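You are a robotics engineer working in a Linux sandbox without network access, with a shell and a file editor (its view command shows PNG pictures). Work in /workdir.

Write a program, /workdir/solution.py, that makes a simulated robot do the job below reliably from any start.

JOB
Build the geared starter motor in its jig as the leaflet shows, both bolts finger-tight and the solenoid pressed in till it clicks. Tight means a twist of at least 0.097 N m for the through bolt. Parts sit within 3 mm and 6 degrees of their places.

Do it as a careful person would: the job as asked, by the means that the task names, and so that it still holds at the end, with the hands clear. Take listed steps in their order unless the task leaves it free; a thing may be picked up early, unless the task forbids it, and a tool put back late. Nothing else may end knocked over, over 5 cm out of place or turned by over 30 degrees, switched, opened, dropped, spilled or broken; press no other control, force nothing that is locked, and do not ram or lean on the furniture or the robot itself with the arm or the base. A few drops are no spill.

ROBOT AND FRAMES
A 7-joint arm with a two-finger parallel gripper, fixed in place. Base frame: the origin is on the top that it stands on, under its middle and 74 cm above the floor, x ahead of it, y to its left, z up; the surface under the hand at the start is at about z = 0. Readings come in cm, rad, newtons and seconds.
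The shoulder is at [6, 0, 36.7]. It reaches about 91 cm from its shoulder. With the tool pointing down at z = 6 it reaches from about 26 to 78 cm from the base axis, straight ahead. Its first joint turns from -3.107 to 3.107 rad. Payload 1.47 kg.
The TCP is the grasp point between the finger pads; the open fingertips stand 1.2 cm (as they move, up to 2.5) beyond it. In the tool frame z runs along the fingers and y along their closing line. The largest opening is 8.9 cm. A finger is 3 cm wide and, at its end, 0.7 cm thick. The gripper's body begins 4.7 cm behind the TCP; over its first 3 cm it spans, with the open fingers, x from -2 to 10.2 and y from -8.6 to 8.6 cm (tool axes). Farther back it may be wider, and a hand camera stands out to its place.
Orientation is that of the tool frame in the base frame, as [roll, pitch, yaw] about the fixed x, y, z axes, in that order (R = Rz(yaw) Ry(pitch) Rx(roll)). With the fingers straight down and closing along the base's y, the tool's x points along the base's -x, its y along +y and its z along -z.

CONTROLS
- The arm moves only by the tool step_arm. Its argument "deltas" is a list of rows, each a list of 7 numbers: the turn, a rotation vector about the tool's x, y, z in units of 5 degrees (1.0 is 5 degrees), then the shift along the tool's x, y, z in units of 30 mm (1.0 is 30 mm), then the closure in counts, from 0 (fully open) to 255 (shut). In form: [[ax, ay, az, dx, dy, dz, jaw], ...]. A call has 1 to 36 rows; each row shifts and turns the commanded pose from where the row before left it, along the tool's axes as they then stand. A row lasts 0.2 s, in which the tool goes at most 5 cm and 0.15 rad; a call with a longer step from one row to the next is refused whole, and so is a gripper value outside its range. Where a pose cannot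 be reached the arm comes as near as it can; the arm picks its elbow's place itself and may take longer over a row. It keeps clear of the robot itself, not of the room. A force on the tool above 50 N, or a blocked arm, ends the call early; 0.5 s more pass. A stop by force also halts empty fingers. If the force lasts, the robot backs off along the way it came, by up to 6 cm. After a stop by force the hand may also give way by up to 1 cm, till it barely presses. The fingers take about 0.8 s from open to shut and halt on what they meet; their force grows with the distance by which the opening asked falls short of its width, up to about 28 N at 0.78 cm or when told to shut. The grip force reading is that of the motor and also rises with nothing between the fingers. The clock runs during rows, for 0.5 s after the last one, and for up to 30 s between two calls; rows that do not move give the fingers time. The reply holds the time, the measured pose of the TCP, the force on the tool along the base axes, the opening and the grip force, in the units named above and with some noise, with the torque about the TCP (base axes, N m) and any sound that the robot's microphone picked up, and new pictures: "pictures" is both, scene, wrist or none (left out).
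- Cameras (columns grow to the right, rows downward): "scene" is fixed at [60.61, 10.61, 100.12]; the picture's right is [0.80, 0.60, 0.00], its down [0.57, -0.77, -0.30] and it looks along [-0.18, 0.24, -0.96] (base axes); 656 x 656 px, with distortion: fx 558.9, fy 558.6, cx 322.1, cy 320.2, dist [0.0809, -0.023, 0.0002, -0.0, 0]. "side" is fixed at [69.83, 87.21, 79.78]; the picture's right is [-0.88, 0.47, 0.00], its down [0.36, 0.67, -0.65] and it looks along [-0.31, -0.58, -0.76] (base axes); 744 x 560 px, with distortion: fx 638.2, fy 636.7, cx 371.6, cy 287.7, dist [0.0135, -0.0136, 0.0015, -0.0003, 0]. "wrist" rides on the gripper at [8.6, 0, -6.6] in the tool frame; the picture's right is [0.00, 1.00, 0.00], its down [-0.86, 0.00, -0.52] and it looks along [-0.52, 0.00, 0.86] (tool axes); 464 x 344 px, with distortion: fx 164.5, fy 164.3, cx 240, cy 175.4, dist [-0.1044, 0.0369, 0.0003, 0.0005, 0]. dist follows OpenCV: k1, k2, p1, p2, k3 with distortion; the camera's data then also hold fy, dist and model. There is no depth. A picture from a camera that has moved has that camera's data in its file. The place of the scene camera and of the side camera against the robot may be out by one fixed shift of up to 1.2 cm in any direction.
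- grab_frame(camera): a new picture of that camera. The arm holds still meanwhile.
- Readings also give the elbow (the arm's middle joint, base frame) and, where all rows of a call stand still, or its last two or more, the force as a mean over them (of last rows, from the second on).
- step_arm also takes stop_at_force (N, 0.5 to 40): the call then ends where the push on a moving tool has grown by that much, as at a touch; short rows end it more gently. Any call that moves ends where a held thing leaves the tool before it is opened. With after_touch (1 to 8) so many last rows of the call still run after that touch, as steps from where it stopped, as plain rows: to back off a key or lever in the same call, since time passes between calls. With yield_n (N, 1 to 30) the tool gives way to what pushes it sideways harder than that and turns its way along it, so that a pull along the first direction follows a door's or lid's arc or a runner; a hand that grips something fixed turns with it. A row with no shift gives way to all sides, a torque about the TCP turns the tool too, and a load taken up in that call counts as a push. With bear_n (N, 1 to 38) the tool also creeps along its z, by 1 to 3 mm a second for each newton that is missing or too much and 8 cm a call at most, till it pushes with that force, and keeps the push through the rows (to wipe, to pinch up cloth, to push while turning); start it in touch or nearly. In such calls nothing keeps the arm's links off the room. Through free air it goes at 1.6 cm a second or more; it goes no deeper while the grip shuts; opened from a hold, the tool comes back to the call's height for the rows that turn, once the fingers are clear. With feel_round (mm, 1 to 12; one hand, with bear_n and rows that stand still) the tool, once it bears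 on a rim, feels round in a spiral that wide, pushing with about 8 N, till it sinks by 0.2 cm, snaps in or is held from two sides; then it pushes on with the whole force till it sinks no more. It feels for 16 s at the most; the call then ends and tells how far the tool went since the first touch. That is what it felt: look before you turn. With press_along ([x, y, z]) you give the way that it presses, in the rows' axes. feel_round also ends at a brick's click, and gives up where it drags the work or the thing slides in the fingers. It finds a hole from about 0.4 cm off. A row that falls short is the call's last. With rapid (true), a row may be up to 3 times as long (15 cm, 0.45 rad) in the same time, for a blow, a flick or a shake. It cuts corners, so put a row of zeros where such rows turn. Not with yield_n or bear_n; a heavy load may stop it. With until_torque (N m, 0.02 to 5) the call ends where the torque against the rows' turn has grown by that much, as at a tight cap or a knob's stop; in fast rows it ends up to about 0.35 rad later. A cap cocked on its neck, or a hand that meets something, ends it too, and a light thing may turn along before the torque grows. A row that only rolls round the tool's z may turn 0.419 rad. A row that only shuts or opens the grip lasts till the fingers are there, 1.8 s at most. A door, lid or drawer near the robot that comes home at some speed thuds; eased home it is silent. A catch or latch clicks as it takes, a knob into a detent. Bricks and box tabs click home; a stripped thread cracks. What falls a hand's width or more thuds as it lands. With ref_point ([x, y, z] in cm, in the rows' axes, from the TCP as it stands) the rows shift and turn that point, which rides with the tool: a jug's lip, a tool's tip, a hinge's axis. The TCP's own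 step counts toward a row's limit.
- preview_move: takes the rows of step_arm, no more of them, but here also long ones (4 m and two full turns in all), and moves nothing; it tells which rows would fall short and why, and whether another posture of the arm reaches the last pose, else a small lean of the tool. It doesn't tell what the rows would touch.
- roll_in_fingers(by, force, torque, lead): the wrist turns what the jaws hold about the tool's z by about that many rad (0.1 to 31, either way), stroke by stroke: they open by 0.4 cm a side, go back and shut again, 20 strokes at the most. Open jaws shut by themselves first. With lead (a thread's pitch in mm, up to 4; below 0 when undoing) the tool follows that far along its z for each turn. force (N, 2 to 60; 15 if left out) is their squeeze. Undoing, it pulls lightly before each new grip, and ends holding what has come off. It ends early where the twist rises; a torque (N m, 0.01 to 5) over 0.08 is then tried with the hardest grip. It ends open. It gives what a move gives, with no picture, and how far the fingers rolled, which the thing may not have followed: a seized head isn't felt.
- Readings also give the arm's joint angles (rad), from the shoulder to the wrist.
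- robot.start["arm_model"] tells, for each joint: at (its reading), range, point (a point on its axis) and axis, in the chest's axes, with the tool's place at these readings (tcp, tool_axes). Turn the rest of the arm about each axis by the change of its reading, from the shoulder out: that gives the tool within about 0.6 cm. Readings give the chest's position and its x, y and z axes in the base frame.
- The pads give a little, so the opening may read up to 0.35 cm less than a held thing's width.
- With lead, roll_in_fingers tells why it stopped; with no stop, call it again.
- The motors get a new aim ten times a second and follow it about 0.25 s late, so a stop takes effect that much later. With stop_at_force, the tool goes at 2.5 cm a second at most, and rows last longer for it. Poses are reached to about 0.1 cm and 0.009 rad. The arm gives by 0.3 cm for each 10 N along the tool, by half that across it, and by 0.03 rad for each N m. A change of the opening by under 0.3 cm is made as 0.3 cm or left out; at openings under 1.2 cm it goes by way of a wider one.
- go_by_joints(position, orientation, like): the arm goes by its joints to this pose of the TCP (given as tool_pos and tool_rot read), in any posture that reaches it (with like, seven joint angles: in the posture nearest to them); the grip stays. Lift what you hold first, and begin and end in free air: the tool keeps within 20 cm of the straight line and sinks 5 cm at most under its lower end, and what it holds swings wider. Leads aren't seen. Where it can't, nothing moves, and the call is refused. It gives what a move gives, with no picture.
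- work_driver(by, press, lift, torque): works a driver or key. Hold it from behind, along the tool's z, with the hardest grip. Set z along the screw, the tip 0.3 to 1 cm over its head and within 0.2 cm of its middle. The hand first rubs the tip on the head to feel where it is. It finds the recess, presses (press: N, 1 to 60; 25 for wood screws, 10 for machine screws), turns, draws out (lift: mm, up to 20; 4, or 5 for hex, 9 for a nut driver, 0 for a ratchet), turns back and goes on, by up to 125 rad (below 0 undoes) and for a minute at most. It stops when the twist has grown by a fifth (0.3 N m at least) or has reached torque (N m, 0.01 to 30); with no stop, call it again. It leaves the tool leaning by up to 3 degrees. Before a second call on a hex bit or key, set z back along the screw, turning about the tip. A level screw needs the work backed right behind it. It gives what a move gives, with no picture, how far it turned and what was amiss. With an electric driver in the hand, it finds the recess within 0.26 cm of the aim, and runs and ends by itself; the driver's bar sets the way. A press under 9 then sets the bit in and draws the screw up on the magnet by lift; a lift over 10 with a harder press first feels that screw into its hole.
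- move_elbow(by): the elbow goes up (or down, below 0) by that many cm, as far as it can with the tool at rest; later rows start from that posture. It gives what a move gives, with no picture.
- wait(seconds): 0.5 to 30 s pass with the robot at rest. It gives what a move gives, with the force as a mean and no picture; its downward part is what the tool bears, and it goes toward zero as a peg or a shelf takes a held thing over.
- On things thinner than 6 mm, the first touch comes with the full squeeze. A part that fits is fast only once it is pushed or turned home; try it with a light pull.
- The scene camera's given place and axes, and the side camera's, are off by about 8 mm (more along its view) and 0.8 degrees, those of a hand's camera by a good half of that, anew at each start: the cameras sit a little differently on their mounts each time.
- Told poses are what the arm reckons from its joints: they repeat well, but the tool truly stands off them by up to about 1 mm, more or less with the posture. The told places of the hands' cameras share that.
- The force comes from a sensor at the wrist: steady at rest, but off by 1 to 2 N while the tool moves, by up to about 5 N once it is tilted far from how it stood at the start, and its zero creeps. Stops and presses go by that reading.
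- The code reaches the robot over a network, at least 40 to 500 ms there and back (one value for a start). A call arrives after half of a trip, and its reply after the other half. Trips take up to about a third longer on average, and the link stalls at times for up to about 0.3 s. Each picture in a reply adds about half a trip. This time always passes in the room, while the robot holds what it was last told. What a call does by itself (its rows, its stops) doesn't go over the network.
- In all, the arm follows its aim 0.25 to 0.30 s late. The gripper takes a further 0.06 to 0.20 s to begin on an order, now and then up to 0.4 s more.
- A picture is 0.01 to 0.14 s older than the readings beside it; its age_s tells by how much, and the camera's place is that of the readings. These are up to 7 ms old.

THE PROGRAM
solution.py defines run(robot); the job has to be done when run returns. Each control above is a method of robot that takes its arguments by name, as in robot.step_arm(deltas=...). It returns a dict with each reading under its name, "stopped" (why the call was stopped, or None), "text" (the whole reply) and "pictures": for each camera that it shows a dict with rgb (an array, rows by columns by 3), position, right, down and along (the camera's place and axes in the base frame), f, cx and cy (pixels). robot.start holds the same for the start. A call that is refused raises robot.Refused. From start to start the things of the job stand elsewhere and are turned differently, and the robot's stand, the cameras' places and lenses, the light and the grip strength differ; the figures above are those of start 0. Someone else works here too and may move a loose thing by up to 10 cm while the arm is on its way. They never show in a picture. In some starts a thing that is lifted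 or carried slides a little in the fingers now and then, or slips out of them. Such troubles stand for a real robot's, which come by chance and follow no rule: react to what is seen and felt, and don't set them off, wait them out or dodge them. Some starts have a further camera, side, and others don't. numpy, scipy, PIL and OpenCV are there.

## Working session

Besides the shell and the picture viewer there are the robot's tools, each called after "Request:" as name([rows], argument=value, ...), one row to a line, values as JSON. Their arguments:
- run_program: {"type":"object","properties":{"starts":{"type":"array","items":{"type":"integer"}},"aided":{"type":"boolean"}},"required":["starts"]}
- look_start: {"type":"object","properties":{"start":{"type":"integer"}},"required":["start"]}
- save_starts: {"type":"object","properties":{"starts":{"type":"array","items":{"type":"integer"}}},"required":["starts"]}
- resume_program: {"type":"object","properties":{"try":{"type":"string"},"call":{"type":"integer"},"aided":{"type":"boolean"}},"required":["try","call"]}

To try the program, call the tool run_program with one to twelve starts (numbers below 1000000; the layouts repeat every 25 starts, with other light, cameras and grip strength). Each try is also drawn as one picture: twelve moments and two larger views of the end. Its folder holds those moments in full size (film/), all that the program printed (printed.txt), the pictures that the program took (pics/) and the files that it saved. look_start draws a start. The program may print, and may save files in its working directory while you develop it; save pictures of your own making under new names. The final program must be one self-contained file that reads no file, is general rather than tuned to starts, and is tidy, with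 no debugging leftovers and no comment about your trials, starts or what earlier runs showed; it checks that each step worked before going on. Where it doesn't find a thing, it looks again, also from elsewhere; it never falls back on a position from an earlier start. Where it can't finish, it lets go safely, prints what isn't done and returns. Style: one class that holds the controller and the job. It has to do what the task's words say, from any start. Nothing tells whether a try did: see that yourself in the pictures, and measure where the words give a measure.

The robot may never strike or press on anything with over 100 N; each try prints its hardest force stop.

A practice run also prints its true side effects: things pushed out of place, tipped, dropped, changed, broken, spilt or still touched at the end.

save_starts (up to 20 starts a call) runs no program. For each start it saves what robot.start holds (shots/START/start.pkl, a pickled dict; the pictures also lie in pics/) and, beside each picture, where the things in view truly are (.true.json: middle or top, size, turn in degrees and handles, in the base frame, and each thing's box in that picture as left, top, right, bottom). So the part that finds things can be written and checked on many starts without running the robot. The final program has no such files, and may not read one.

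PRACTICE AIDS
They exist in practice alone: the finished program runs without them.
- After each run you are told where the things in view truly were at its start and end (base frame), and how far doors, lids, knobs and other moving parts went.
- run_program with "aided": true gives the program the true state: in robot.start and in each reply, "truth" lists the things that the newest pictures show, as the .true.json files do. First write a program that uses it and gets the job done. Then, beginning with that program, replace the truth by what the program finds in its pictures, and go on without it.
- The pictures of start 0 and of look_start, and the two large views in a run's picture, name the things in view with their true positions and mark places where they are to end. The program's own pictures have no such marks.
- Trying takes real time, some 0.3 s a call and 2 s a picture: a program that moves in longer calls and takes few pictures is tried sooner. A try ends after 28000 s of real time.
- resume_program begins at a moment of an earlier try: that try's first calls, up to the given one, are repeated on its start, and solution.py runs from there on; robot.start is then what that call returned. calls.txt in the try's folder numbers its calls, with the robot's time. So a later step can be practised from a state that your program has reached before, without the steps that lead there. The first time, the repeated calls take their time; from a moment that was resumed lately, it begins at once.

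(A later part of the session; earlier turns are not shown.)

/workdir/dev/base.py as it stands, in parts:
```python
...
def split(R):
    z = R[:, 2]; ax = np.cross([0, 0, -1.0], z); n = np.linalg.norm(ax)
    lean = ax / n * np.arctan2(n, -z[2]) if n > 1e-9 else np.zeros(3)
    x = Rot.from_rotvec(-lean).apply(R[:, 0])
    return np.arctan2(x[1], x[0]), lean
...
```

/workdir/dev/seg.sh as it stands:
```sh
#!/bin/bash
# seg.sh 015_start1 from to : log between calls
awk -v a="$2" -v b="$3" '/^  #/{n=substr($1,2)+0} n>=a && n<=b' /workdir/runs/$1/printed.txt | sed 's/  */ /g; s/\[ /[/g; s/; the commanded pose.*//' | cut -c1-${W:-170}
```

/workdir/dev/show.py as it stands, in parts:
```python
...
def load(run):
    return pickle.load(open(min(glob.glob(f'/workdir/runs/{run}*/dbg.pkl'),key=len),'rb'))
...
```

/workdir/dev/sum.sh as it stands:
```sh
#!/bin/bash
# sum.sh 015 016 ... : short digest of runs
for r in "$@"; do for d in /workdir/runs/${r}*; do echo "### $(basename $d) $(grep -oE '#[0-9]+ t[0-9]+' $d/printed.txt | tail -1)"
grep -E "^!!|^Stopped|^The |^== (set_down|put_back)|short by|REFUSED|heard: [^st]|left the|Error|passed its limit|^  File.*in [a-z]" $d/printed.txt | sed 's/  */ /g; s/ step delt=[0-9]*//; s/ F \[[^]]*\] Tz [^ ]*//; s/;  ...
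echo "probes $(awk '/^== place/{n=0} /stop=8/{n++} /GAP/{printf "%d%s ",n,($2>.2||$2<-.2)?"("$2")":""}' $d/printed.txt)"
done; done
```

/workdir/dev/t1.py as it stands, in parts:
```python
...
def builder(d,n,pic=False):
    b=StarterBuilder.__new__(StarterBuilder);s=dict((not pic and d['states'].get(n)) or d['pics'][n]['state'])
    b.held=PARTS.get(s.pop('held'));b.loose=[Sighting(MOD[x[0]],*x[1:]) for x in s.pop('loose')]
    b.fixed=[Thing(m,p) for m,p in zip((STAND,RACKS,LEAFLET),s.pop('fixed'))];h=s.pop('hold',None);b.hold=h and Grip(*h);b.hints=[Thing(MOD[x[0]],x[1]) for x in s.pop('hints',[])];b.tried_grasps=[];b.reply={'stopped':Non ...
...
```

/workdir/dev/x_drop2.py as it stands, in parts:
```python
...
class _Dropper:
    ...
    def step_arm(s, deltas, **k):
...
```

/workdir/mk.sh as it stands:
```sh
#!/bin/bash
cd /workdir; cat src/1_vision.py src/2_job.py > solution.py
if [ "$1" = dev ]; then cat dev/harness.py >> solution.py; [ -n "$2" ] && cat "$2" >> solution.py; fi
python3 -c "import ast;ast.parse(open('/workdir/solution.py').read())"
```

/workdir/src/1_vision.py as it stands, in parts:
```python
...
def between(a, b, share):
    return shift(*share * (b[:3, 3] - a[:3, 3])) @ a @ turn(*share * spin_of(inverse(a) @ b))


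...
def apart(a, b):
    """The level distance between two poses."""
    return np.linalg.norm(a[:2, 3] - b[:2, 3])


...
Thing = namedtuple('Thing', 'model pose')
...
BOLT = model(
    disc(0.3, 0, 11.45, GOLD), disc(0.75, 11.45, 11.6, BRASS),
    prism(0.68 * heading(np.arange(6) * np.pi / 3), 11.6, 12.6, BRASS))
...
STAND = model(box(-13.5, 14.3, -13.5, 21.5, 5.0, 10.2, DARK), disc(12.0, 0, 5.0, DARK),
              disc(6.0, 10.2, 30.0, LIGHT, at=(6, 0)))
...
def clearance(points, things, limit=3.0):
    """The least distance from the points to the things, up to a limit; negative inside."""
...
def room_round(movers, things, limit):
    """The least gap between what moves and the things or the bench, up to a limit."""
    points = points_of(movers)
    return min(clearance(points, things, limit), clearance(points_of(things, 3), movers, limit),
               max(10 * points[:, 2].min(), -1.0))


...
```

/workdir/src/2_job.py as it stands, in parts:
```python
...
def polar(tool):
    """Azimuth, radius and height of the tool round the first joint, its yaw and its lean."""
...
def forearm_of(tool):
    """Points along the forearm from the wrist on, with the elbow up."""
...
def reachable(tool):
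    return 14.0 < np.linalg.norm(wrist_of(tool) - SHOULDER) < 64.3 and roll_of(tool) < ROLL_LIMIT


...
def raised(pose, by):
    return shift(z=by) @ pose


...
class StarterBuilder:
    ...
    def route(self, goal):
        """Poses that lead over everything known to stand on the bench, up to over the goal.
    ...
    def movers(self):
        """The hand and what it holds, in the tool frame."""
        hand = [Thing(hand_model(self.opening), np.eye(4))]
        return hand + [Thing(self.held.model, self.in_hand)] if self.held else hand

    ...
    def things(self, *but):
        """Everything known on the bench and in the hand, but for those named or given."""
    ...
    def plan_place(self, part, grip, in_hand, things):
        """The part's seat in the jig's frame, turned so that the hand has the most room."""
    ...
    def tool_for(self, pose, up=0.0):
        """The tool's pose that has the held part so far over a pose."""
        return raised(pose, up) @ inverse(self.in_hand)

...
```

```bash
cd /workdir && ./mk.sh dev && cd dev && cat > t_route.py <<'E'
from t1 import *
import glob,re,sys
for run in sorted(glob.glob('../runs/029_*')):
    name=run.split('/')[-1]; d=load(name); out=[]
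    for m in re.finditer(r'== place (.*) after call (\d+)',open(run+'/printed.txt').read()):
        b=builder(d,int(m[2])); P=b.held
        if not b.hold.usual or apart(b.tool,b.jig)<7: continue
        if P.model is not BOLT: b.tool=raised(b.tool,-2.8)
        g=b.plan_place(P,b.hold,b.in_hand,b.things('held')); goal=b.tool_for(b.jig@g.pose,P.lead+2)
        path=[b.tool]+b.route(goal)+[goal]; T=b.things('held'); F=[t for t in T if t.model is not STAND]
        dense=[between(a,c,s) for a,c in zip(path[1:],path[2:]) for s in (0,.33,.66)]
        gap=min(room_round([Thing(s,t@p) for s,p in b.movers()],T,3) for t in dense)
        arm=min(clearance(forearm_of(t),F,12)-6 for t in dense); ok=all(reachable(t) for t in dense)
        z=[round((t@b.in_hand)[2,3]) for t in path[1:-1]]
        if gap<1.0 or arm<2 or not ok or name[-2:] in('53','58'): print(name[-2:],P.name[:8],'lean',round(np.degrees(np.linalg.norm(polar(b.tool)[4:]))),'gap %.1f arm %.1f'%(gap,arm),ok,*z)
E
export OMP_NUM_THREADS=1 OPENBLAS_NUM_THREADS=1; python t_route.py 2>&1 | cut -c1-150 | head -60
```

```text
50 solenoid lean 0 gap 0.5 arm 6.0 True 8 8 8 8 8 17 17
51 solenoid lean 0 gap 0.5 arm 6.0 True 8 8 8 8 8 8 17 17
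52 solenoid lean 0 gap 0.5 arm 6.0 True 8 8 8 8 8 8 17 17
53 drive sh lean 0 gap 2.0 arm 6.0 True 4 4 7 8 8 8 8 8
53 planet g lean 12 gap 1.7 arm 6.0 True 7 7 7 7 8 8 8 8 9 9 10 10 10 10 10 10 10 10
53 planet g lean 0 gap 2.0 arm 6.0 True 4 4 4 4 4 8 8 8 8 8 8 9 10 10 10 10 10 10 10 10
53 planet g lean 0 gap 2.0 arm 6.0 True 4 4 4 4 4 5 5 5 5 5 8 8 10 10 10 10
53 ring gea lean 0 gap 2.0 arm 6.0 True 4 4 8 8 8 10 10 10 10 10
53 gear shi lean 6 gap 1.7 arm 6.0 True 4 4 6 10 10 10 10 10 10 10 10 10 10
53 armature lean 6 gap 2.2 arm 6.0 True 8 8 8 8 11 12 12
53 field ca lean 0 gap 2.1 arm 6.0 True 4 4 4 4 10 18 19 19 19
53 field ca lean 0 gap 2.0 arm 6.0 True 4 4 4 8 12 13 14 14 14 14 14 16 19 19 19
53 brush pl lean 0 gap 2.1 arm 6.0 True 4 4 4 4 8 17 19 19 19
53 end cove lean 0 gap 2.1 arm 6.0 True 4 4 4 4 4 4 4 4 4 4 10 17 19 19 19 19
53 end cove lean 0 gap 2.1 arm 6.0 True 4 4 4 4 8 17 18 19 19 19 19
53 through  lean 18 gap 2.1 arm 6.0 True 8 8 8 8 8 8 8 8 19 19
53 through  lean 6 gap 1.5 arm 6.0 True 8 8 8 8 12 12 12 12 12 12 12 19 20 20 20 20
53 solenoid lean 0 gap 0.5 arm 6.0 True 8 8 8 8 8 8 17 17
54 solenoid lean 0 gap 0.5 arm 6.0 True 8 8 8 8 8 8 17 17
55 solenoid lean 0 gap 0.5 arm 6.0 True 8 8 8 8 8 17 17
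56 solenoid lean 0 gap 0.5 arm 6.0 True 8 8 8 8 8 8 17 17
57 solenoid lean 0 gap 0.5 arm 6.0 True 8 8 8 8 8 8 17 17
58 drive sh lean 0 gap 2.0 arm 6.0 True 4 8 8 8 8
58 drive sh lean 0 gap 2.0 arm 6.0 True 4 4 4 4 7 8 8 8 8 8 8 8 8 8 8 8
58 planet g lean 0 gap 2.1 arm 6.0 True 4 4 4 4 4 4 4 4 4 4 4 4 4 8 8 9 10 10 10 10
58 planet g lean 0 gap 2.0 arm 6.0 True 4 4 4 4 4 4 4 8 10 10 10 10
58 planet g lean 6 gap 2.0 arm 6.0 True 4 4 4 4 4 4 4 4 8 9 10 10 10
58 ring gea lean 0 gap 2.0 arm 6.0 True 4 4 8 8 10 10 10 10
58 gear shi lean 0 gap 1.7 arm 6.0 True 4 4 4 4 8 8 10 10 10 10
58 armature lean 0 gap 2.1 arm 6.0 True 8 8 8 8 8 11 12 12
58 field ca lean 30 gap 1.9 arm 6.0 True 5 5 5 5 5 5 5 5 6 8 17 19 19 19
58 brush pl lean 0 gap 2.1 arm 6.0 True 6 16 18 19 19 19
58 end cove lean 0 gap 2.2 arm 6.0 True 4 4 4 6 16 17 19 19 19
58 through  lean 0 gap 2.1 arm 6.0 True 8 8 8 8 8 8 8 8 8 8 8 8 8 19 19 19
58 through  lean 0 gap 2.2 arm 6.0 True 8 8 8 8 8 8 8 8 8 8 19 20 20 20 20
58 solenoid lean 0 gap 0.5 arm 6.0 True 8 8 8 8 8 8 17 17
59 solenoid lean 0 gap 0.5 arm 6.0 True 8 8 8 8 8 17 17
60 solenoid lean 0 gap 0.5 arm 6.0 True 8 8 8 8 8 17 17
61 solenoid lean 0 gap 0.5 arm 6.0 True 8 8 8 8 8 8 17 17
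```

Request:
run_program(starts=[65,73,53,55,64,68,30,34,31,60], aided=true)

```text
start 65: the program ran to its end; ended at 922 s after 296 calls; force stops 0; side effects: none; picture: runs/031_start65/film.png
truly, at the start (base frame, cm): drive shaft middle [34.0, 24.2, 3.5], turned -18.0 degrees; planet gear middle [54.8, 0.5, 0.5], turned 0.0 degrees; planet gear middle [49.9, -23.7, 0.5], turned -75.0 degrees; planet gear middle [80.9, -26.0, 0.5], turned 18.0 degrees; ring gear middle [64.4, -2.2, 1.2], turned -83.0 degrees; gear shield middle [52.4, 10.1, 0.7], turned 149.0 degrees; armature middle [27.4, 0.5, 7.6], turned 135.0 degrees; field casing middle [59.0, -19.2, 4.1], turned -79.0 degrees; brush plate middle [68.8, -29.5, 0.7], turned 39.0 degrees; end cover middle [71.0, -17.7, 1.6], turned -43.0 degrees; through bolt middle [27.4, 13.9, 6.3], turned 135.0 degrees; through bolt middle [22.8, 9.4, 6.3], turned 135.0 degrees; solenoid middle [38.4, 11.5, 7.9], turned 135.0 degrees; leaflet middle [27.0, -31.3, 13.3], turned 150.0 degrees
truly, at the end (base frame, cm): drive shaft middle [43.2, -7.8, 4.5], turned 15.0 degrees; planet gear middle [44.5, -8.1, 7.5], turned -53.0 degrees; planet gear middle [42.2, -8.7, 7.5], turned -87.0 degrees; ring gear middle [43.2, -7.8, 7.2], turned -38.0 degrees; gear shield middle [43.2, -7.8, 8.8], turned 118.0 degrees; armature middle [43.2, -7.8, 11.9], turned 120.0 degrees; field casing middle [43.2, -7.8, 10.1], turned -77.0 degrees; brush plate middle [43.1, -7.8, 14.8], turned 44.0 degrees; end cover middle [43.1, -7.8, 16.1], turned -45.0 degrees; through bolt middle [46.0, -10.6, 11.3], turned 26.0 degrees; through bolt middle [40.3, -5.0, 11.3], turned 52.0 degrees; solenoid middle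 [47.1, -3.8, 8.5], turned 137.0 degrees; leaflet middle [27.0, -31.3, 13.3], turned 150.0 degrees

start 73: the program ran to its end; ended at 1032 s after 332 calls; force stops 0; side effects: none; picture: runs/031_start73/film.png
truly, at the start (base frame, cm): drive shaft middle [42.3, -18.1, 3.5], turned 2.0 degrees; planet gear middle [15.6, -24.0, 0.5], turned -83.0 degrees; planet gear middle [42.5, -44.5, 0.5], turned -47.0 degrees; planet gear middle [16.1, -37.7, 0.5], turned 88.0 degrees; ring gear middle [39.7, -37.0, 1.2], turned -170.0 degrees; gear shield middle [45.3, -64.2, 0.7], turned -17.0 degrees; armature middle [19.7, -14.0, 7.6], turned 90.0 degrees; field casing middle [27.4, -44.0, 4.1], turned -173.0 degrees; brush plate middle [41.3, -51.7, 0.7], turned -154.0 degrees; end cover middle [32.3, -63.3, 1.6], turned -13.0 degrees; through bolt middle [29.2, -4.5, 6.3], turned 90.0 degrees; through bolt middle [22.8, -4.5, 6.3], turned 90.0 degrees; solenoid middle [35.3, -14.0, 7.9], turned 90.0 degrees; leaflet middle [-3.1, -40.5, 13.3], turned 98.0 degrees
truly, at the end (base frame, cm): drive shaft middle [25.0, -31.0, 4.5], turned -32.0 degrees; planet gear middle [25.7, -32.2, 7.5], turned 39.0 degrees; planet gear middle [23.7, -31.0, 7.5], turned 12.0 degrees; planet gear middle [25.7, -29.9, 7.5], turned -18.0 degrees; ring gear middle [25.0, -31.1, 7.2], turned 130.0 degrees; gear shield middle [25.0, -31.1, 8.8], turned -33.0 degrees; armature middle [25.0, -31.0, 11.9], turned 89.0 degrees; field casing middle [25.0, -31.1, 10.1], turned -174.0 degrees; brush plate middle [25.0, -31.1, 14.8], turned 180.0 degrees; end cover middle [25.0, -31.0, 16.1], turned 90.0 degrees; through bolt middle [25.0, -35.0, 11.3], turned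 -15.0 degrees; through bolt middle [25.0, -27.0, 11.3], turned 24.0 degrees; solenoid middle [30.6, -31.0, 8.5], turned 92.0 degrees; leaflet middle [-3.1, -40.5, 13.3], turned 98.0 degrees

start 53: the program ran to its end; ended at 917 s after 295 calls; force stops 0; side effects: none; picture: runs/031_start53/film.png
truly, at the start (base frame, cm): drive shaft middle [27.8, -25.8, 3.5], turned 162.0 degrees; planet gear middle [38.4, -62.6, 0.5], turned 106.0 degrees; planet gear middle [34.5, -30.0, 0.5], turned 118.0 degrees; planet gear middle [16.3, -25.5, 0.5], turned -30.0 degrees; ring gear middle [35.1, -40.4, 1.2], turned -29.0 degrees; gear shield middle [30.8, -68.4, 0.7], turned -100.0 degrees; armature middle [14.7, -19.0, 7.6], turned 90.0 degrees; field casing middle [11.2, -54.3, 4.1], turned -76.0 degrees; brush plate middle [34.5, -53.4, 0.7], turned -154.0 degrees; end cover middle [17.0, -70.1, 1.6], turned 162.0 degrees; through bolt middle [24.2, -9.5, 6.3], turned 90.0 degrees; through bolt middle [17.8, -9.5, 6.3], turned 90.0 degrees; solenoid middle [30.3, -19.0, 7.9], turned 90.0 degrees
truly, at the end (base frame, cm): drive shaft middle [20.0, -36.0, 4.5], turned -149.0 degrees; planet gear middle [20.6, -34.8, 7.5], turned 22.0 degrees; planet gear middle [18.6, -36.1, 7.5], turned -107.0 degrees; planet gear middle [20.7, -37.2, 7.5], turned -135.0 degrees; ring gear middle [20.0, -36.0, 7.2], turned -89.0 degrees; gear shield middle [20.0, -36.0, 8.8], turned -98.0 degrees; armature middle [20.0, -36.0, 11.9], turned 91.0 degrees; field casing middle [20.0, -36.0, 10.1], turned -61.0 degrees; brush plate middle [20.0, -36.1, 14.8], turned -180.0 degrees; end cover middle [20.0, -36.0, 16.1], turned -90.0 degrees; through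 bolt middle [20.0, -40.0, 11.3], turned -11.0 degrees; through bolt middle [20.0, -32.0, 11.3], turned 38.0 degrees; solenoid middle [25.6, -36.0, 8.5], turned 89.0 degrees; leaflet middle [-8.2, -44.9, 13.3], turned 99.0 degrees

start 55: the program ran to its end; ended at 925 s after 293 calls; force stops 0; side effects: none; picture: runs/031_start55/film.png
truly, at the start (base frame, cm): drive shaft middle [45.9, 57.2, 3.5], turned -163.0 degrees; planet gear middle [26.9, 17.2, 0.5], turned -77.0 degrees; planet gear middle [41.2, 35.9, 0.5], turned 27.0 degrees; planet gear middle [15.7, 36.5, 0.5], turned 154.0 degrees; ring gear middle [47.1, 21.6, 1.2], turned -1.0 degrees; gear shield middle [30.5, 1.0, 0.7], turned -29.0 degrees; armature middle [19.7, 51.0, 7.6], turned 90.0 degrees; field casing middle [19.5, 14.0, 4.1], turned -31.0 degrees; brush plate middle [38.2, 23.6, 0.7], turned 61.0 degrees; end cover middle [43.3, 9.5, 1.6], turned 24.0 degrees; through bolt middle [29.2, 60.5, 6.3], turned 90.0 degrees; through bolt middle [22.8, 60.5, 6.3], turned 90.0 degrees; solenoid middle [35.3, 51.0, 7.9], turned 90.0 degrees; leaflet middle [-0.5, 45.0, 13.3], turned 97.0 degrees
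truly, at the end (base frame, cm): drive shaft middle [25.0, 34.0, 4.5], turned -31.0 degrees; planet gear middle [25.8, 35.2, 7.5], turned -59.0 degrees; planet gear middle [23.7, 34.1, 7.5], turned -3.0 degrees; planet gear middle [25.7, 32.8, 7.5], turned -92.0 degrees; ring gear middle [25.1, 34.0, 7.2], turned 29.0 degrees; gear shield middle [25.1, 34.0, 8.8], turned 39.0 degrees; armature middle [25.0, 34.0, 11.9], turned 74.0 degrees; field casing middle [25.1, 33.9, 10.1], turned 15.0 degrees; brush plate middle [25.0, 34.1, 14.8], turned 180.0 degrees; end cover middle [25.0, 34.0, 16.1], turned 89.0 degrees; through bolt middle [25.0, 30.0, 11.3], turned 140.0 degrees; through bolt middle [25.0, 38.0, 11.3], turned 38.0 degrees; solenoid middle [30.6, 34.0, 8.5], turned 90.0 degrees; leaflet middle [-0.5, 45.0, 13.3], turned 97.0 degrees

start 64: the program ran to its end; ended at 1064 s after 335 calls; force stops 0; side effects: none; picture: runs/031_start64/film.png
truly, at the start (base frame, cm): drive shaft middle [34.5, 20.3, 3.5], turned -91.0 degrees; planet gear middle [56.7, 35.9, 0.5], turned 89.0 degrees; planet gear middle [29.9, 30.9, 0.5], turned -80.0 degrees; planet gear middle [49.5, 53.9, 0.5], turned 27.0 degrees; ring gear middle [75.3, 45.2, 1.2], turned 129.0 degrees; gear shield middle [40.7, 45.3, 0.7], turned -21.0 degrees; armature middle [24.0, 24.7, 7.6], turned -180.0 degrees; field casing middle [53.7, 43.2, 4.1], turned 157.0 degrees; brush plate middle [64.0, 48.0, 0.7], turned 37.0 degrees; end cover middle [75.7, 30.4, 1.6], turned 9.0 degrees; through bolt middle [14.5, 34.2, 6.3], turned -180.0 degrees; through bolt middle [14.5, 27.8, 6.3], turned -180.0 degrees; solenoid middle [24.0, 40.3, 7.9], turned -180.0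 degrees; leaflet middle [51.2, 3.3, 13.3], turned 175.0 degrees
truly, at the end (base frame, cm): armature middle [41.0, 30.1, 11.9], turned 166.0 degrees; field casing middle [41.0, 30.1, 10.1], turned 159.0 degrees; brush plate middle [41.0, 30.1, 14.8], turned 0.0 degrees; end cover middle [41.0, 30.0, 16.1], turned -1.0 degrees; through bolt middle [45.0, 30.0, 11.3], turned 73.0 degrees; through bolt middle [37.0, 30.0, 11.3], turned 102.0 degrees; solenoid middle [41.0, 35.6, 8.5], turned -180.0 degrees; leaflet middle [51.2, 3.3, 13.3], turned 175.0 degrees

start 68: the program ran to its end; ended at 907 s after 290 calls; force stops 0; side effects: none; picture: runs/031_start68/film.png
truly, at the start (base frame, cm): drive shaft middle [46.6, 10.0, 3.5], turned -60.0 degrees; planet gear middle [50.8, -21.5, 0.5], turned -142.0 degrees; planet gear middle [36.6, -1.6, 0.5], turned 9.0 degrees; planet gear middle [62.4, 10.7, 0.5], turned -148.0 degrees; ring gear middle [65.1, -0.2, 1.2], turned -144.0 degrees; gear shield middle [75.1, -6.1, 0.7], turned -82.0 degrees; armature middle [30.9, 4.0, 7.6], turned 135.0 degrees; field casing middle [62.2, -25.5, 4.1], turned -134.0 degrees; brush plate middle [75.3, -20.1, 0.7], turned -170.0 degrees; end cover middle [56.1, -14.4, 1.6], turned -148.0 degrees; through bolt middle [30.9, 17.5, 6.3], turned 135.0 degrees; through bolt middle [26.4, 12.9, 6.3], turned 135.0 degrees; solenoid middle [41.9, 15.1, 7.9], turned 135.0 degrees; scrap tray middle [1.8, 38.5, 1.8], turned 135.0 degrees
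truly, at the end (base frame, cm): drive shaft middle [46.7, -4.3, 4.5], turned 16.0 degrees; planet gear middle [48.0, -4.6, 7.5], turned -173.0 degrees; planet gear middle [45.8, -5.2, 7.5], turned 99.0 degrees; planet gear middle [46.3, -2.9, 7.5], turned 152.0 degrees; ring gear middle [46.7, -4.3, 7.2], turned -145.0 degrees; gear shield middle [46.7, -4.2, 8.8], turned -83.0 degrees; armature middle [46.7, -4.2, 11.9], turned 121.0 degrees; field casing middle [46.8, -4.3, 10.1], turned -120.0 degrees; brush plate middle [46.7, -4.3, 14.8], turned 134.0 degrees; end cover middle [46.7, -4.2, 16.1], turned -45.0 degrees; through bolt middle [49.5, -7.1, 11.3], turned 32.0 degrees; through bolt middle [43.8, -1.4, 11.3], turned -8.0 degrees; solenoid middle [50.6, -0.3, 8.5], turned 134.0 degrees; leaflet middle [35.0, -25.9, 13.3], turned 139.0 degrees

start 30: the program ran to its end; ended at 1020 s after 294 calls; force stops 0; side effects: none; picture: runs/031_start30/film.png
truly, at the start (base frame, cm): drive shaft middle [45.9, 57.2, 3.5], turned -163.0 degrees; planet gear middle [26.9, 17.2, 0.5], turned -77.0 degrees; planet gear middle [41.2, 35.9, 0.5], turned 27.0 degrees; planet gear middle [15.7, 36.5, 0.5], turned 154.0 degrees; ring gear middle [47.1, 21.6, 1.2], turned -1.0 degrees; gear shield middle [30.5, 1.0, 0.7], turned -29.0 degrees; armature middle [19.7, 51.0, 7.6], turned 90.0 degrees; field casing middle [19.5, 14.0, 4.1], turned -31.0 degrees; brush plate middle [38.2, 23.6, 0.7], turned 61.0 degrees; end cover middle [43.3, 9.5, 1.6], turned 24.0 degrees; through bolt middle [29.2, 60.5, 6.3], turned 90.0 degrees; through bolt middle [22.8, 60.5, 6.3], turned 90.0 degrees; solenoid middle [35.3, 51.0, 7.9], turned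 90.0 degrees; leaflet middle [-0.5, 45.0, 13.3], turned 97.0 degrees
truly, at the end (base frame, cm): drive shaft middle [25.0, 34.0, 4.5], turned -30.0 degrees; planet gear middle [23.7, 34.0, 7.5], turned -106.0 degrees; planet gear middle [25.7, 32.8, 7.5], turned 103.0 degrees; planet gear middle [25.7, 35.2, 7.5], turned 33.0 degrees; ring gear middle [25.0, 34.0, 7.2], turned -1.0 degrees; gear shield middle [25.0, 34.0, 8.8], turned 32.0 degrees; armature middle [25.0, 34.0, 11.9], turned 73.0 degrees; field casing middle [25.0, 34.0, 10.1], turned 15.0 degrees; brush plate middle [25.0, 34.1, 14.8], turned 179.0 degrees; end cover middle [25.0, 34.0, 16.1], turned 90.0 degrees; through bolt middle [25.0, 30.0, 11.3], turned 128.0 degrees; through bolt middle [25.0, 38.0, 11.3], turned 38.0 degrees; solenoid middle [30.6, 34.0, 8.5], turned 90.0 degrees; leaflet middle [-0.5, 45.0, 13.3], turned 97.0 degrees

start 34: the program ran to its end; ended at 927 s after 309 calls; force stops 0; side effects: none; picture: runs/031_start34/film.png
truly, at the start (base frame, cm): drive shaft middle [44.1, 39.3, 3.5], turned -168.0 degrees; planet gear middle [21.4, 43.3, 0.5], turned 147.0 degrees; planet gear middle [16.5, 23.1, 0.5], turned -12.0 degrees; planet gear middle [35.2, -4.7, 0.5], turned -34.0 degrees; ring gear middle [40.8, 17.7, 1.2], turned 153.0 degrees; gear shield middle [42.3, 7.3, 0.7], turned 75.0 degrees; armature middle [19.7, 51.0, 7.6], turned 90.0 degrees; field casing middle [23.5, 19.5, 4.1], turned -97.0 degrees; brush plate middle [33.1, 6.4, 0.7], turned 77.0 degrees; end cover middle [20.5, 5.9, 1.6], turned -76.0 degrees; through bolt middle [29.2, 60.5, 6.3], turned 90.0 degrees; through bolt middle [22.8, 60.5, 6.3], turned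 90.0 degrees; solenoid middle [35.3, 51.0, 7.9], turned 90.0 degrees
truly, at the end (base frame, cm): drive shaft middle [25.0, 34.0, 4.5], turned -153.0 degrees; planet gear middle [23.7, 34.1, 7.5], turned -111.0 degrees; planet gear middle [25.8, 35.2, 7.5], turned -44.0 degrees; planet gear middle [25.6, 32.8, 7.5], turned 85.0 degrees; ring gear middle [25.1, 34.0, 7.2], turned -174.0 degrees; gear shield middle [25.0, 34.0, 8.8], turned 129.0 degrees; armature middle [25.0, 34.0, 11.9], turned 72.0 degrees; field casing middle [25.1, 34.0, 10.1], turned -77.0 degrees; brush plate middle [25.0, 34.0, 14.8], turned 180.0 degrees; end cover middle [25.0, 34.0, 16.1], turned -91.0 degrees; through bolt middle [25.0, 30.0, 11.3], turned 128.0 degrees; through bolt middle [25.0, 38.0, 11.3], turned 101.0 degrees; solenoid middle [30.6, 34.0, 8.5], turned 90.0 degrees; leaflet middle [2.4, 44.8, 13.3], turned 87.0 degrees

start 31: the program ran to its end; ended at 1021 s after 326 calls; force stops 0; side effects: none; picture: runs/031_start31/film.png
truly, at the start (base frame, cm): drive shaft middle [35.8, 13.5, 3.5], turned 81.0 degrees; planet gear middle [34.8, 4.6, 0.5], turned 90.0 degrees; planet gear middle [30.4, 1.4, 0.5], turned -142.0 degrees; planet gear middle [52.5, 38.2, 0.5], turned 66.0 degrees; ring gear middle [25.9, 11.3, 1.2], turned 34.0 degrees; gear shield middle [52.9, 13.7, 0.7], turned -42.0 degrees; armature middle [24.7, 46.0, 7.6], turned 90.0 degrees; field casing middle [19.5, 1.0, 4.1], turned 51.0 degrees; brush plate middle [48.1, 29.6, 0.7], turned 101.0 degrees; end cover middle [39.1, -5.7, 1.6], turned 179.0 degrees; through bolt middle [34.2, 55.5, 6.3], turned 90.0 degrees; through bolt middle [27.8, 55.5, 6.3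], turned 90.0 degrees; solenoid middle [40.3, 46.0, 7.9], turned 90.0 degrees; leaflet middle [9.6, 39.6, 13.3], turned 95.0 degrees
truly, at the end (base frame, cm): drive shaft middle [30.0, 29.0, 4.5], turned -151.0 degrees; planet gear middle [30.7, 30.2, 7.5], turned 147.0 degrees; planet gear middle [30.7, 27.8, 7.5], turned -38.0 degrees; planet gear middle [28.7, 29.1, 7.5], turned 21.0 degrees; ring gear middle [30.1, 29.1, 7.2], turned 78.0 degrees; gear shield middle [30.1, 29.1, 8.8], turned -13.0 degrees; armature middle [30.1, 29.0, 11.9], turned 76.0 degrees; field casing middle [30.1, 29.0, 10.1], turned 95.0 degrees; brush plate middle [30.0, 29.0, 14.9], turned 180.0 degrees; end cover middle [30.0, 29.1, 16.1], turned -91.0 degrees; through bolt middle [30.0, 25.0, 11.3], turned 138.0 degrees; through bolt middle [30.0, 33.0, 11.3], turned 57.0 degrees; solenoid middle [35.6, 29.0, 8.5], turned 89.0 degrees; leaflet middle [9.6, 39.6, 13.3], turned 95.0 degrees

start 60: the program ran to its end; ended at 1192 s after 338 calls; force stops 0; side effects: none; picture: runs/031_start60/film.png
truly, at the start (base frame, cm): drive shaft middle [34.1, 13.7, 3.5], turned -11.0 degrees; planet gear middle [60.0, -1.7, 0.5], turned -41.0 degrees; planet gear middle [41.5, -16.3, 0.5], turned -5.0 degrees; planet gear middle [57.4, 4.1, 0.5], turned -39.0 degrees; ring gear middle [34.8, -25.0, 1.2], turned -104.0 degrees; gear shield middle [50.1, -10.4, 0.7], turned -133.0 degrees; armature middle [50.0, 22.2, 7.6], turned 45.0 degrees; field casing middle [32.8, -0.7, 4.1], turned 154.0 degrees; brush plate middle [38.9, -7.4, 0.7], turned 46.0 degrees; end cover middle [18.9, -20.5, 1.6], turned -71.0 degrees; through bolt middle [63.4,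 22.2, 6.3], turned 45.0 degrees; through bolt middle [58.9, 26.7, 6.3], turned 45.0 degrees; solenoid middle [61.0, 11.1, 7.9], turned 45.0 degrees
truly, at the end (base frame, cm): drive shaft middle [41.8, 6.4, 4.5], turned 44.0 degrees; planet gear middle [41.4, 5.1, 7.5], turned 19.0 degrees; planet gear middle [40.8, 7.4, 7.5], turned -37.0 degrees; planet gear middle [43.1, 6.7, 7.5], turned -40.0 degrees; ring gear middle [41.8, 6.4, 7.2], turned -27.0 degrees; gear shield middle [41.8, 6.4, 8.8], turned -98.0 degrees; armature middle [41.8, 6.4, 11.9], turned 29.0 degrees; field casing middle [41.9, 6.5, 10.1], turned 169.0 degrees; brush plate middle [41.8, 6.4, 14.8], turned 44.0 degrees; end cover middle [41.7, 6.4, 16.1], turned 45.0 degrees; through bolt middle [38.9, 3.5, 11.3], turned 82.0 degrees; through bolt middle [44.5, 9.2, 11.3], turned -7.0 degrees; solenoid middle [45.7, 2.4, 8.5], turned 44.0 degrees; leaflet middle [32.0, 33.0, 13.3], turned 44.0 degrees
```

```bash
cd /workdir; N=12 W=130 dev/sum.sh 031 | grep -v "^The starter\|^probes"
```

```text
### 031_start30 #294 t1019
SLID armature call 129 [0.06 0.09 -0.09] tilt 2 0
### 031_start31 #326 t1021
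INSPECT 37 False [-21. 15. 1.] (array([-28. , 10.6, 4.1]), 0)
INSPECT 43 at [-28. 10.6 4.1] tilt 0 err [0. 0. -0.] 0
 #72 t172.3 p [34.8, 4.66, 5.96] w 0.0 21.7 e 64 stopped in row 5: LEFT
pick 72 : the planet gear 1 did not come up
INSPECT 80 at [-24.2 -4.8 0.5] tilt 0 err [0.1 -0. 0.] 0
### 031_start34 #309 t926
SLID planet gear 3 call 81 [-0.03 -0.01 0.37] tilt 1 0
SLID planet gear 3 call 84 [-0.31 -0.06 0.36] tilt 2 0
SLID planet gear 3 call 97 [-0.38 -0.02 0.34] tilt 2 0
SLID planet gear 3 call 108 [-0.37 -0.01 0.34] tilt 0 0
### 031_start53 #295 t917
### 031_start55 #293 t924
SLID armature call 135 [0.14 0.04 -0.14] tilt 2 0
### 031_start60 #338 t1191
INSPECT 37 False [22. -6. 1.] (array([-0.2, 10.6, 3.5]), 0)
INSPECT 45 False [23. 5. 1.] (array([-0.2, 10.6, 3.5]), 0)
INSPECT 51 False [17. 15. 1.] (array([-0.2, 10.6, 3.5]), 0)
INSPECT 57 False [2. -8. 7.] (array([-0.2, 10.6, 3.5]), 0)
INSPECT 68 at [-0.2 10.6 3.5] tilt 0 err [0. 0.1 -0.] 0
INSPECT 78 at [-11.3 1.3 4.1] tilt 0 err [0.1 0. -0.] 0
SLID armature call 179 [0.04 0.03 -0.05] tilt 2 0
SLID brush plate call 210 [-0.01 -0.03 0.41] tilt 0 0
### 031_start64 #335 t1064
 #116 t250.7 p [40.64, 45.33, 11.84] w 0.0 23.1 e 57 stopped in row 5: LEFT
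INSPECT 124 at [0.4 -15.2 0.7] tilt 0 err [-0. 0. 0.] 0
pick 191 : the end cover is not between the fingers
INSPECT 199 False [-35. -0. 2.] (array([-35.8, 8. , 1.6]), 0)
INSPECT 212 at [-35.8 8. 1.6] tilt 0 err [0. 0. -0.] 0
### 031_start65 #296 t922
### 031_start68 #290 t906
### 031_start73 #332 t1032
 #32 t63.8 p [38.14, -22.74, 11.57] w 1.01 1.6 e 64 stopped in row 6: LEFT
INSPECT 43 at [10.2 -15. 1.5] tilt 76 err [0. -0. -0.2] 75
GRASP 43 lean 25 w 4.3 in True -51
SHANK 219 0.0
place 219 : the through bolt 1 does not sit in its place
INSPECT 226 at [4.4 0.4 11.4] tilt 8 err [-0. -0. 0.] 8
SLID solenoid call 311 [0.09 0.03 0.42] tilt 0 0
```

```bash
cd /workdir && W=190 dev/seg.sh 031_start73 198 246 | grep -v "fit jig" | sed 's/ Tz [^ ]*//; s/ e [0-9]*$//' | cut -c1-190 | head -80; cat dev/x_res.py | tail -22 | cut -c1-200
```

```text
 #198 t435.2 step delt=2 p [25.07, -31.0, 19.33] F [0.2, -0.2, 0.7] w 3.0 0.2
 #199 t436.6 step delt=4 p [25.09, -30.96, 22.07] F [0.5, -0.2, 0.7] w 3.0 0.1
 #200 t437.4 step delt=1 pict=wrist p [25.09, -30.97, 22.08] F [0.4, -0.2, 0.6] w 3.0 0.0
 fit end cover 0.92 [25.1 -30.99 14.4 0.4 -0.63 89.94] d [-0.01 -0.06 -0.17] truth [25.0, -31.0, 16.1] foot 14.5 yaw 90.0 tilt 0
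 SEEN end cover [-0.06 0.01 14.33 -0.63 -0.4 -0.13] 0.92
== pick through bolt 1 after call 200
 grasp 200 u lean -12 w 1.2 in True -12
 #201 t442.1 step delt=14 p [22.32, -4.2, 17.13] F [0.2, -0.5, 0.8] w 3.0 0.1
 #202 t443.0 step delt=1 pict=wrist p [22.35, -4.22, 17.15] F [0.2, -0.4, 0.9] w 3.0 0.0
 fit through bolt 0.90 [22.83 -4.5 -0. 0. 0. 89.87] d [0.03 -0.02 -0. ] truth [22.8, -4.5, 6.3] foot 0.0 yaw 90.0 tilt 0
 grasp 202 u lean -12 w 1.2 in True -12
 #203 t444.1 step delt=1 p [22.47, -4.22, 17.14] F [0.2, -0.3, 0.7] w 3.0 0.1
 #204 t445.9 step delt=6 stop=5 p [22.41, -4.21, 14.48] F [0.1, -0.4, 1.2] w 3.0 0.1
 #205 t446.7 step delt=1 pict=wrist p [22.42, -4.22, 14.5] F [0.1, -0.4, 1.0] w 3.0 0.1
 fit through bolt 0.88 [22.83 -4.49 -0. 0. 0. 89.94] d [0. 0.02 0. ] truth [22.8, -4.5, 6.3] foot 0.0 yaw 90.0 tilt 0
 #206 t448.2 step delt=2 p [22.42, -4.22, 14.5] F [0.1, -0.4, 1.0] w 1.21 27.8
 #207 t449.0 step delt=1 pict=wrist p [22.42, -4.22, 14.5] F [0.0, -0.5, 1.1] w 1.21 27.9
 fit through bolt 0.89 [22.83 -4.48 -0. -0.11 0.19 89.97] d [0.01 0.03 0. ] truth [22.8, -4.5, 6.3] foot 0.0 yaw 90.0 tilt 0
 #208 t451.1 step delt=7 p [22.46, -4.22, 20.51] F [0.3, -0.4, 0.5] w 1.21 28.2
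== place through bolt 1 after call 208
 #209 t457.9 step delt=29 p [24.75, -26.49, 33.16] F [-0.1, -0.6, 0.6] w 1.21 28.0
 #210 t458.7 step delt=1 pict=wrist p [24.75, -26.5, 33.14] F [0.0, -0.5, 0.6] w 1.21 27.9
 in hand [3.49 0.03 -14.08 0.01 -11.86 120.01]
 fit end cover 0.95 [25.03 -31. 14.48 -0.31 -0.05 90.28] d [-0.01 -0.05 -0.11] truth [25.0, -31.0, 16.1] foot 14.5 yaw 90.0 tilt 0
 SEEN end cover [-0.05 0.01 14.39 -0.05 0.31 0.13] 0.95
 #211 t459.9 step delt=2 p [24.65, -26.57, 31.75] F [-0.1, 0.0, 0.6] w 1.21 27.9
 #212 t467.7 step delt=36 stop=8 p [24.7, -26.46, 24.33] F [0.4, -0.3, 1.0] w 1.21 28.3
 #213 t471.7 step delt=17 stop=8 p [24.68, -26.43, 20.72] F [0.0, -1.0, 0.8] w 1.21 28.1
 GAP 0.54 off [-0.04 0.15]
 #214 t472.9 step delt=2 p [24.67, -26.41, 20.7] F [0.0, -0.1, 1.2] w 2.07 0.1
 #215 t474.4 step delt=4 p [24.64, -26.35, 23.6] F [0.2, -0.5, 0.8] w 2.07 0.0
 #216 t475.2 step delt=1 pict=wrist p [24.65, -26.37, 23.58] F [0.3, -0.6, 0.8] w 2.07 0.0
 fit through bolt 0.51 [25.04 -26.97 5.74 0.01 -0.63 117.97] d [0.01 -0.01 0.09] truth [24.7, -26.5, 11.4] foot 5.1 yaw 63.0 tilt 8
 SEEN through bolt 1 [3.99 -0.01 5.69 -0.63 -0.01 27.82] 0.51
 #217 t478.7 step delt=10 p [24.77, -26.67, 23.68] F [0.4, -0.3, 1.2] w 8.89 0.1
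 #218 t481.3 step delt=10 p [24.95, -26.91, 23.33] F [0.0, -0.5, 1.1] w 8.89 0.1
 #219 t482.2 step delt=1 pict=wrist p [24.96, -26.91, 23.33] F [0.0, -0.5, 1.1] w 8.89 0.1
!! SHANK 219 0.0
!! TROUBLE in place 219 : the through bolt 1 does not sit in its place
Trying again, as the through bolt 1 does not sit in its place.
== recover after call 219
 #220 t483.3 step delt=2 p [24.96, -26.9, 24.31] F [-0.1, -0.4, 0.9] w 8.89 0.1
== search through bolt 1 after call 220
 #221 t484.6 step delt=3 p [24.96, -26.79, 22.59] F [0.1, -0.5, 0.9] w 8.89 0.2
 #222 t485.4 step delt=1 pict=wrist p [24.95, -26.79, 22.6] F [-0.1, -0.4, 0.8] w 8.89 0.0
 #223 t490.5 step delt=19 p [24.95, -26.76, 22.61] F [0.0, -0.5, 0.9] w 8.89 0.0
 #224 t491.3 step delt=1 pict=wrist p [24.95, -26.77, 22.61] F [0.0, -0.5, 0.9] w 8.89 0.1
 #225 t496.5 step delt=19 p [24.9, -26.74, 22.56] F [-0.1, -0.5, 1.1] w 8.89 0.0
 #226 t497.3 step delt=1 pict=wrist p [24.89, -26.74, 22.54] F [0.0, -0.4, 1.2] w 8.89 0.1
!! INSPECT 226 at [4.4 0.4 11.4] tilt 8 err [-0. -0. 0.] 8
== pick through bolt 1 after call 226
 grasp 226 u lean -2 w 1.2 in True 6
 #227 t521.9 step delt=19 p [24.76, -27.36, 22.18] F [0.1, -0.3, 0.9] w 2.89 0.0
 #228 t522.7 step delt=1 pict=wrist p [24.76, -27.35, 22.18] F [0.0, -0.3, 0.8] w 2.89 0.1
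 fit through bolt 0.72 [24.41 -25.69 5.18 7.4 2.42 122.55] d [-0.01 0.01 0. ] truth [24.7, -26.5, 11.4] foot 5.1 yaw 63.0 tilt 8
 grasp 228 u lean -2 w 1.2 in True 6
 #229 t524.5 step delt=1 p [24.76, -27.36, 22.18] F [0.3, -0.5, 1.1] w 2.89 0.1
 #230 t526.3 step delt=6 stop=5 p [24.8, -27.3, 19.47] F [0.3, -0.5, 1.4] w 2.89 0.0
 #231 t527.1 step delt=1 pict=wrist p [24.8, -27.28, 19.46] F [0.2, -0.5, 1.2] w 2.89 0.2
 fit through bolt 0.72 [24.41 -25.69 5.18 7.39 2.44 122.68] d [-0. -0. 0.] truth [24.7, -26.5, 11.4] foot 5.1 yaw 63.0 tilt 8
 #232 t528.6 step delt=2 p [24.8, -27.28, 19.45] F [0.3, -0.4, 1.2] w 1.21 28.2
 #233 t529.4 step delt=1 pict=wrist p [24.8, -27.28, 19.45] F [0.2, -0.4, 1.2] w 1.21 27.8
 fit through bolt 0.00 [24.37 -25.71 5.18 7.4 2.43 122.49] d [0. 0. 0.] truth [24.7, -26.5, 11.4] foot 5.1 yaw 62.0 tilt 8
 #234 t531.3 step delt=6 stop=15 p [24.91, -27.55, 21.22] F [0.1, -0.1, 0.7] w 1.21 28.5
== place through bolt 1 after call 234
 #235 t533.8 step delt=9 stop=12 p [24.86, -26.61, 21.27] F [0.1, -0.1, 0.5] w 1.21 28.2
 #236 t535.4 step delt=5 stop=8 p [24.84, -26.56, 20.32] F [0.3, -0.2, 0.9] w 1.21 28.0
 GAP 0.37 off [-0.05 0.06]
 #237 t536.6 step delt=2 p [24.84, -26.56, 20.31] F [0.2, -0.3, 1.3] w 2.07 0.1
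 #238 t538.0 step delt=4 p [24.84, -26.54, 23.2] F [0.0, -0.2, 1.1] w 2.07 0.0
 #239 t538.8 step delt=1 pict=wrist p [24.85, -26.55, 23.18] F [0.1, -0.3, 1.2] w 2.07 0.0
 fit through bolt 0.78 [25.09 -26.94 5.69 0.36 -0.07 177.83] d [0.02 0.03 -0.02] truth [25.0, -27.0, 11.9] foot 5.6 yaw 63.0 tilt 0
 SEEN through bolt 1 [4.03 -0.02 5.58 -0.07 -0.36 87.74] 0.78
 #240 t542.4 step delt=10 p [24.98, -26.78, 23.47] F [-0.1, -0.1, 1.0] w 8.89 0.0
 #241 t545.0 step delt=10 p [25.07, -26.9, 23.32] F [0.3, 0.1, 1.0] w 8.89 0.1
 #242 t545.9 step delt=1 pict=wrist p [25.06, -26.9, 23.32] F [0.3, 0.1, 1.1] w 8.89 0.0
 shank 242 1.0
 #243 t550.9 step delt=16 p [25.08, -26.87, 23.28] F [0.5, -0.3, 0.8] w 8.89 0.1
 #244 t554.7 step delt=16 p [25.05, -26.87, 23.28] F [0.1, 0.2, 1.2] w 8.89 0.0
 #245 t555.5 step delt=1 pict=wrist p [25.05, -26.86, 23.28] F [0.1, 0.1, 1.1] w 8.89 0.1
import base64
_ST=pickle.loads(base64.b64decode(b'gASVdhAAAAAAAAB9lCiMA2phd5RL/4wFbW91bnSUjBZudW1weS5fY29yZS5tdWx0aWFycmF5lIwMX3JlY29uc3RydWN0lJOUjAVudW1weZSMB25kYXJyYXmUk5RLAIWUQwFilIeUUpQoSwFLBEsEhpRoBowFZHR5cGWU
def _main(b):
    _restore(b, _ST); StarterBuilder.find_jig = StarterBuilder.calibrate_hand_camera = lambda s: None; b.work()
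def _main(b):
    _restore(b, _ST)
    def rep():
        b.look(); print('TRUTH', round((b.tool @ b.in_hand)[2, 3], 2), b.reply['wrist_force'], [(t['name'][:5], t['centre'], t['tilt'], t['yaw']) for t in _G['truth'] if t['name'] in ('end cover', 'br
    rep()
    while (b.tool @ b.in_hand)[2, 3] > 6.2:
        b.follow([raised(b.aim, -0.5)], 1.1, stop_at_force=8); rep()
    b.grip(2.0); rep(); b.rise(1); rep(); b.rise(2); rep()
```

```bash
cd /workdir && cat > solution.py <<'E'
def run(robot):
    def rep(jaw=255):
        r = robot.step_arm(deltas=[[0]*6+[jaw]], pictures='both')
        print(r['tool_pos'], r['tool_rot'], r['wrist_force'], r['torque'], r['grip_width'], [(t['name'][:5], t['centre'], t['tilt'], t['yaw'], t['foot_top_z']) for t in r['truth'] if t['name'] in ('end cover', 'through bolt') and t['centre'][2] > 8])
    rep()
E
```

```text
(no output)
```

Request:
resume_program(try="031_start73", call=213, aided=true)

```text
start 73: the program ran to its end; ended at 473 s after 1 calls; force stops 0; side effects: starter bolt is still touched; picture: runs/032_start73/film.png
truly, at the start (base frame, cm): drive shaft middle [42.3, -18.1, 3.5], turned 2.0 degrees; planet gear middle [15.6, -24.0, 0.5], turned -83.0 degrees; planet gear middle [42.5, -44.5, 0.5], turned -47.0 degrees; planet gear middle [16.1, -37.7, 0.5], turned 88.0 degrees; ring gear middle [39.7, -37.0, 1.2], turned -170.0 degrees; gear shield middle [45.3, -64.2, 0.7], turned -17.0 degrees; armature middle [19.7, -14.0, 7.6], turned 90.0 degrees; field casing middle [27.4, -44.0, 4.1], turned -173.0 degrees; brush plate middle [41.3, -51.7, 0.7], turned -154.0 degrees; end cover middle [32.3, -63.3, 1.6], turned -13.0 degrees; through bolt middle [29.2, -4.5, 6.3], turned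 90.0 degrees; through bolt middle [22.8, -4.5, 6.3], turned 90.0 degrees; solenoid middle [35.3, -14.0, 7.9], turned 90.0 degrees; leaflet middle [-3.1, -40.5, 13.3], turned 98.0 degrees
truly, at the end (base frame, cm): drive shaft middle [25.0, -31.0, 4.5], turned -32.0 degrees; planet gear middle [25.7, -32.2, 7.5], turned 39.0 degrees; planet gear middle [23.7, -31.0, 7.5], turned 12.0 degrees; planet gear middle [25.7, -29.9, 7.5], turned -18.0 degrees; ring gear middle [25.0, -31.1, 7.2], turned 130.0 degrees; gear shield middle [25.0, -31.1, 8.8], turned -33.0 degrees; armature middle [25.0, -31.0, 11.9], turned 89.0 degrees; field casing middle [25.1, -31.1, 10.1], turned -174.0 degrees; brush plate middle [25.0, -31.1, 14.9], turned -180.0 degrees; end cover middle [25.0, -30.9, 16.1], turned 91.0 degrees; through bolt middle [29.2, -4.5, 6.3], turned 90.0 degrees; through bolt middle [24.9, -26.9, 12.5], turned 60.0 degrees; solenoid middle [35.3, -14.0, 7.9], turned 90.0 degrees; leaflet middle [-3.1, -40.5, 13.3], turned 98.0 degrees
[24.65, -26.41, 20.72] [-3.138, 0.21, -1.042] [-0.1, -0.6, 0.7] [-0.05, -0.02, -0.01] 1.21 [('end c', [25.0, -30.9, 16.1], 0, 91.0, [14.5, 17.7]), ('throu', [24.9, -26.9, 12.5], 1, 60.0, [6.2, 18.8])]
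```

Request:
resume_program(try="031_start73", call=212, aided=true)

```text
start 73: the program ran to its end; ended at 469 s after 1 calls; force stops 0; side effects: starter bolt is still touched; picture: runs/033_start73/film.png
truly, at the start (base frame, cm): drive shaft middle [42.3, -18.1, 3.5], turned 2.0 degrees; planet gear middle [15.6, -24.0, 0.5], turned -83.0 degrees; planet gear middle [42.5, -44.5, 0.5], turned -47.0 degrees; planet gear middle [16.1, -37.7, 0.5], turned 88.0 degrees; ring gear middle [39.7, -37.0, 1.2], turned -170.0 degrees; gear shield middle [45.3, -64.2, 0.7], turned -17.0 degrees; armature middle [19.7, -14.0, 7.6], turned 90.0 degrees; field casing middle [27.4, -44.0, 4.1], turned -173.0 degrees; brush plate middle [41.3, -51.7, 0.7], turned -154.0 degrees; end cover middle [32.3, -63.3, 1.6], turned -13.0 degrees; through bolt middle [29.2, -4.5, 6.3], turned 90.0 degrees; through bolt middle [22.8, -4.5, 6.3], turned 90.0 degrees; solenoid middle [35.3, -14.0, 7.9], turned 90.0 degrees; leaflet middle [-3.1, -40.5, 13.3], turned 98.0 degrees
truly, at the end (base frame, cm): drive shaft middle [25.0, -31.0, 4.5], turned -32.0 degrees; planet gear middle [25.7, -32.2, 7.5], turned 39.0 degrees; planet gear middle [23.7, -31.0, 7.5], turned 12.0 degrees; planet gear middle [25.7, -29.9, 7.5], turned -18.0 degrees; ring gear middle [25.0, -31.1, 7.2], turned 130.0 degrees; gear shield middle [25.0, -31.1, 8.8], turned -33.0 degrees; armature middle [25.0, -31.0, 11.9], turned 89.0 degrees; field casing middle [25.1, -31.1, 10.1], turned -174.0 degrees; brush plate middle [25.0, -31.1, 14.9], turned -180.0 degrees; end cover middle [25.0, -31.0, 16.1], turned 91.0 degrees; through bolt middle [29.2, -4.5, 6.3], turned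 90.0 degrees; through bolt middle [24.9, -26.9, 16.1], turned 60.0 degrees; solenoid middle [35.3, -14.0, 7.9], turned 90.0 degrees; leaflet middle [-3.1, -40.5, 13.3], turned 98.0 degrees
[24.69, -26.43, 24.33] [-3.138, 0.209, -1.04] [0.4, -0.2, 0.8] [-0.02, 0.04, 0.01] 1.21 [('end c', [25.0, -31.0, 16.1], 0, 91.0, [14.5, 17.7]), ('throu', [24.9, -26.9, 16.1], 0, 60.0, [9.8, 22.4])]
```

```bash
cd /workdir && cat > solution.py <<'E'
def run(robot):
    def rep(jaw=255, n=1):
        r = robot.step_arm(deltas=[[0]*6+[jaw]]*n, pictures='both')
        print(r['t'], r['tool_pos'], r['wrist_force'], r['grip_width'], r.get('heard'), [(t['name'][:5], t['centre'], t['tilt'], t['yaw'], t['foot_top_z'][0]) for t in r['truth'] if t['name'] in ('end cover', 'through bolt') and t['centre'][2] > 8])
    rep(196, 2); rep(196)
E
```

```text
(no output)
```

Request:
resume_program(try="031_start73", call=213, aided=true)

```text
start 73: the program ran to its end; ended at 474 s after 2 calls; force stops 0; side effects: none; picture: runs/034_start73/film.png
truly, at the start (base frame, cm): drive shaft middle [42.3, -18.1, 3.5], turned 2.0 degrees; planet gear middle [15.6, -24.0, 0.5], turned -83.0 degrees; planet gear middle [42.5, -44.5, 0.5], turned -47.0 degrees; planet gear middle [16.1, -37.7, 0.5], turned 88.0 degrees; ring gear middle [39.7, -37.0, 1.2], turned -170.0 degrees; gear shield middle [45.3, -64.2, 0.7], turned -17.0 degrees; armature middle [19.7, -14.0, 7.6], turned 90.0 degrees; field casing middle [27.4, -44.0, 4.1], turned -173.0 degrees; brush plate middle [41.3, -51.7, 0.7], turned -154.0 degrees; end cover middle [32.3, -63.3, 1.6], turned -13.0 degrees; through bolt middle [29.2, -4.5, 6.3], turned 90.0 degrees; through bolt middle [22.8, -4.5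, 6.3], turned 90.0 degrees; solenoid middle [35.3, -14.0, 7.9], turned 90.0 degrees; leaflet middle [-3.1, -40.5, 13.3], turned 98.0 degrees
truly, at the end (base frame, cm): field casing middle [25.1, -31.1, 10.1], turned -174.0 degrees; brush plate middle [25.0, -31.1, 14.9], turned -180.0 degrees; end cover middle [25.0, -31.0, 16.1], turned 90.0 degrees; through bolt middle [29.2, -4.5, 6.3], turned 90.0 degrees; through bolt middle [25.0, -27.0, 11.9], turned 71.0 degrees; solenoid middle [35.3, -14.0, 7.9], turned 90.0 degrees; leaflet middle [-3.1, -40.5, 13.3], turned 98.0 degrees
473.1 [24.64, -26.39, 20.69] [0.1, -0.1, 1.1] 2.07 None [('end c', [25.0, -31.0, 16.1], 0, 90.0, 14.5), ('throu', [25.0, -27.0, 11.9], 0, 71.0, 5.6)]
474.1 [24.64, -26.39, 20.69] [0.1, -0.2, 1.1] 2.07 None [('end c', [25.0, -31.0, 16.1], 0, 90.0, 14.5), ('throu', [25.0, -27.0, 11.9], 0, 71.0, 5.6)]
```

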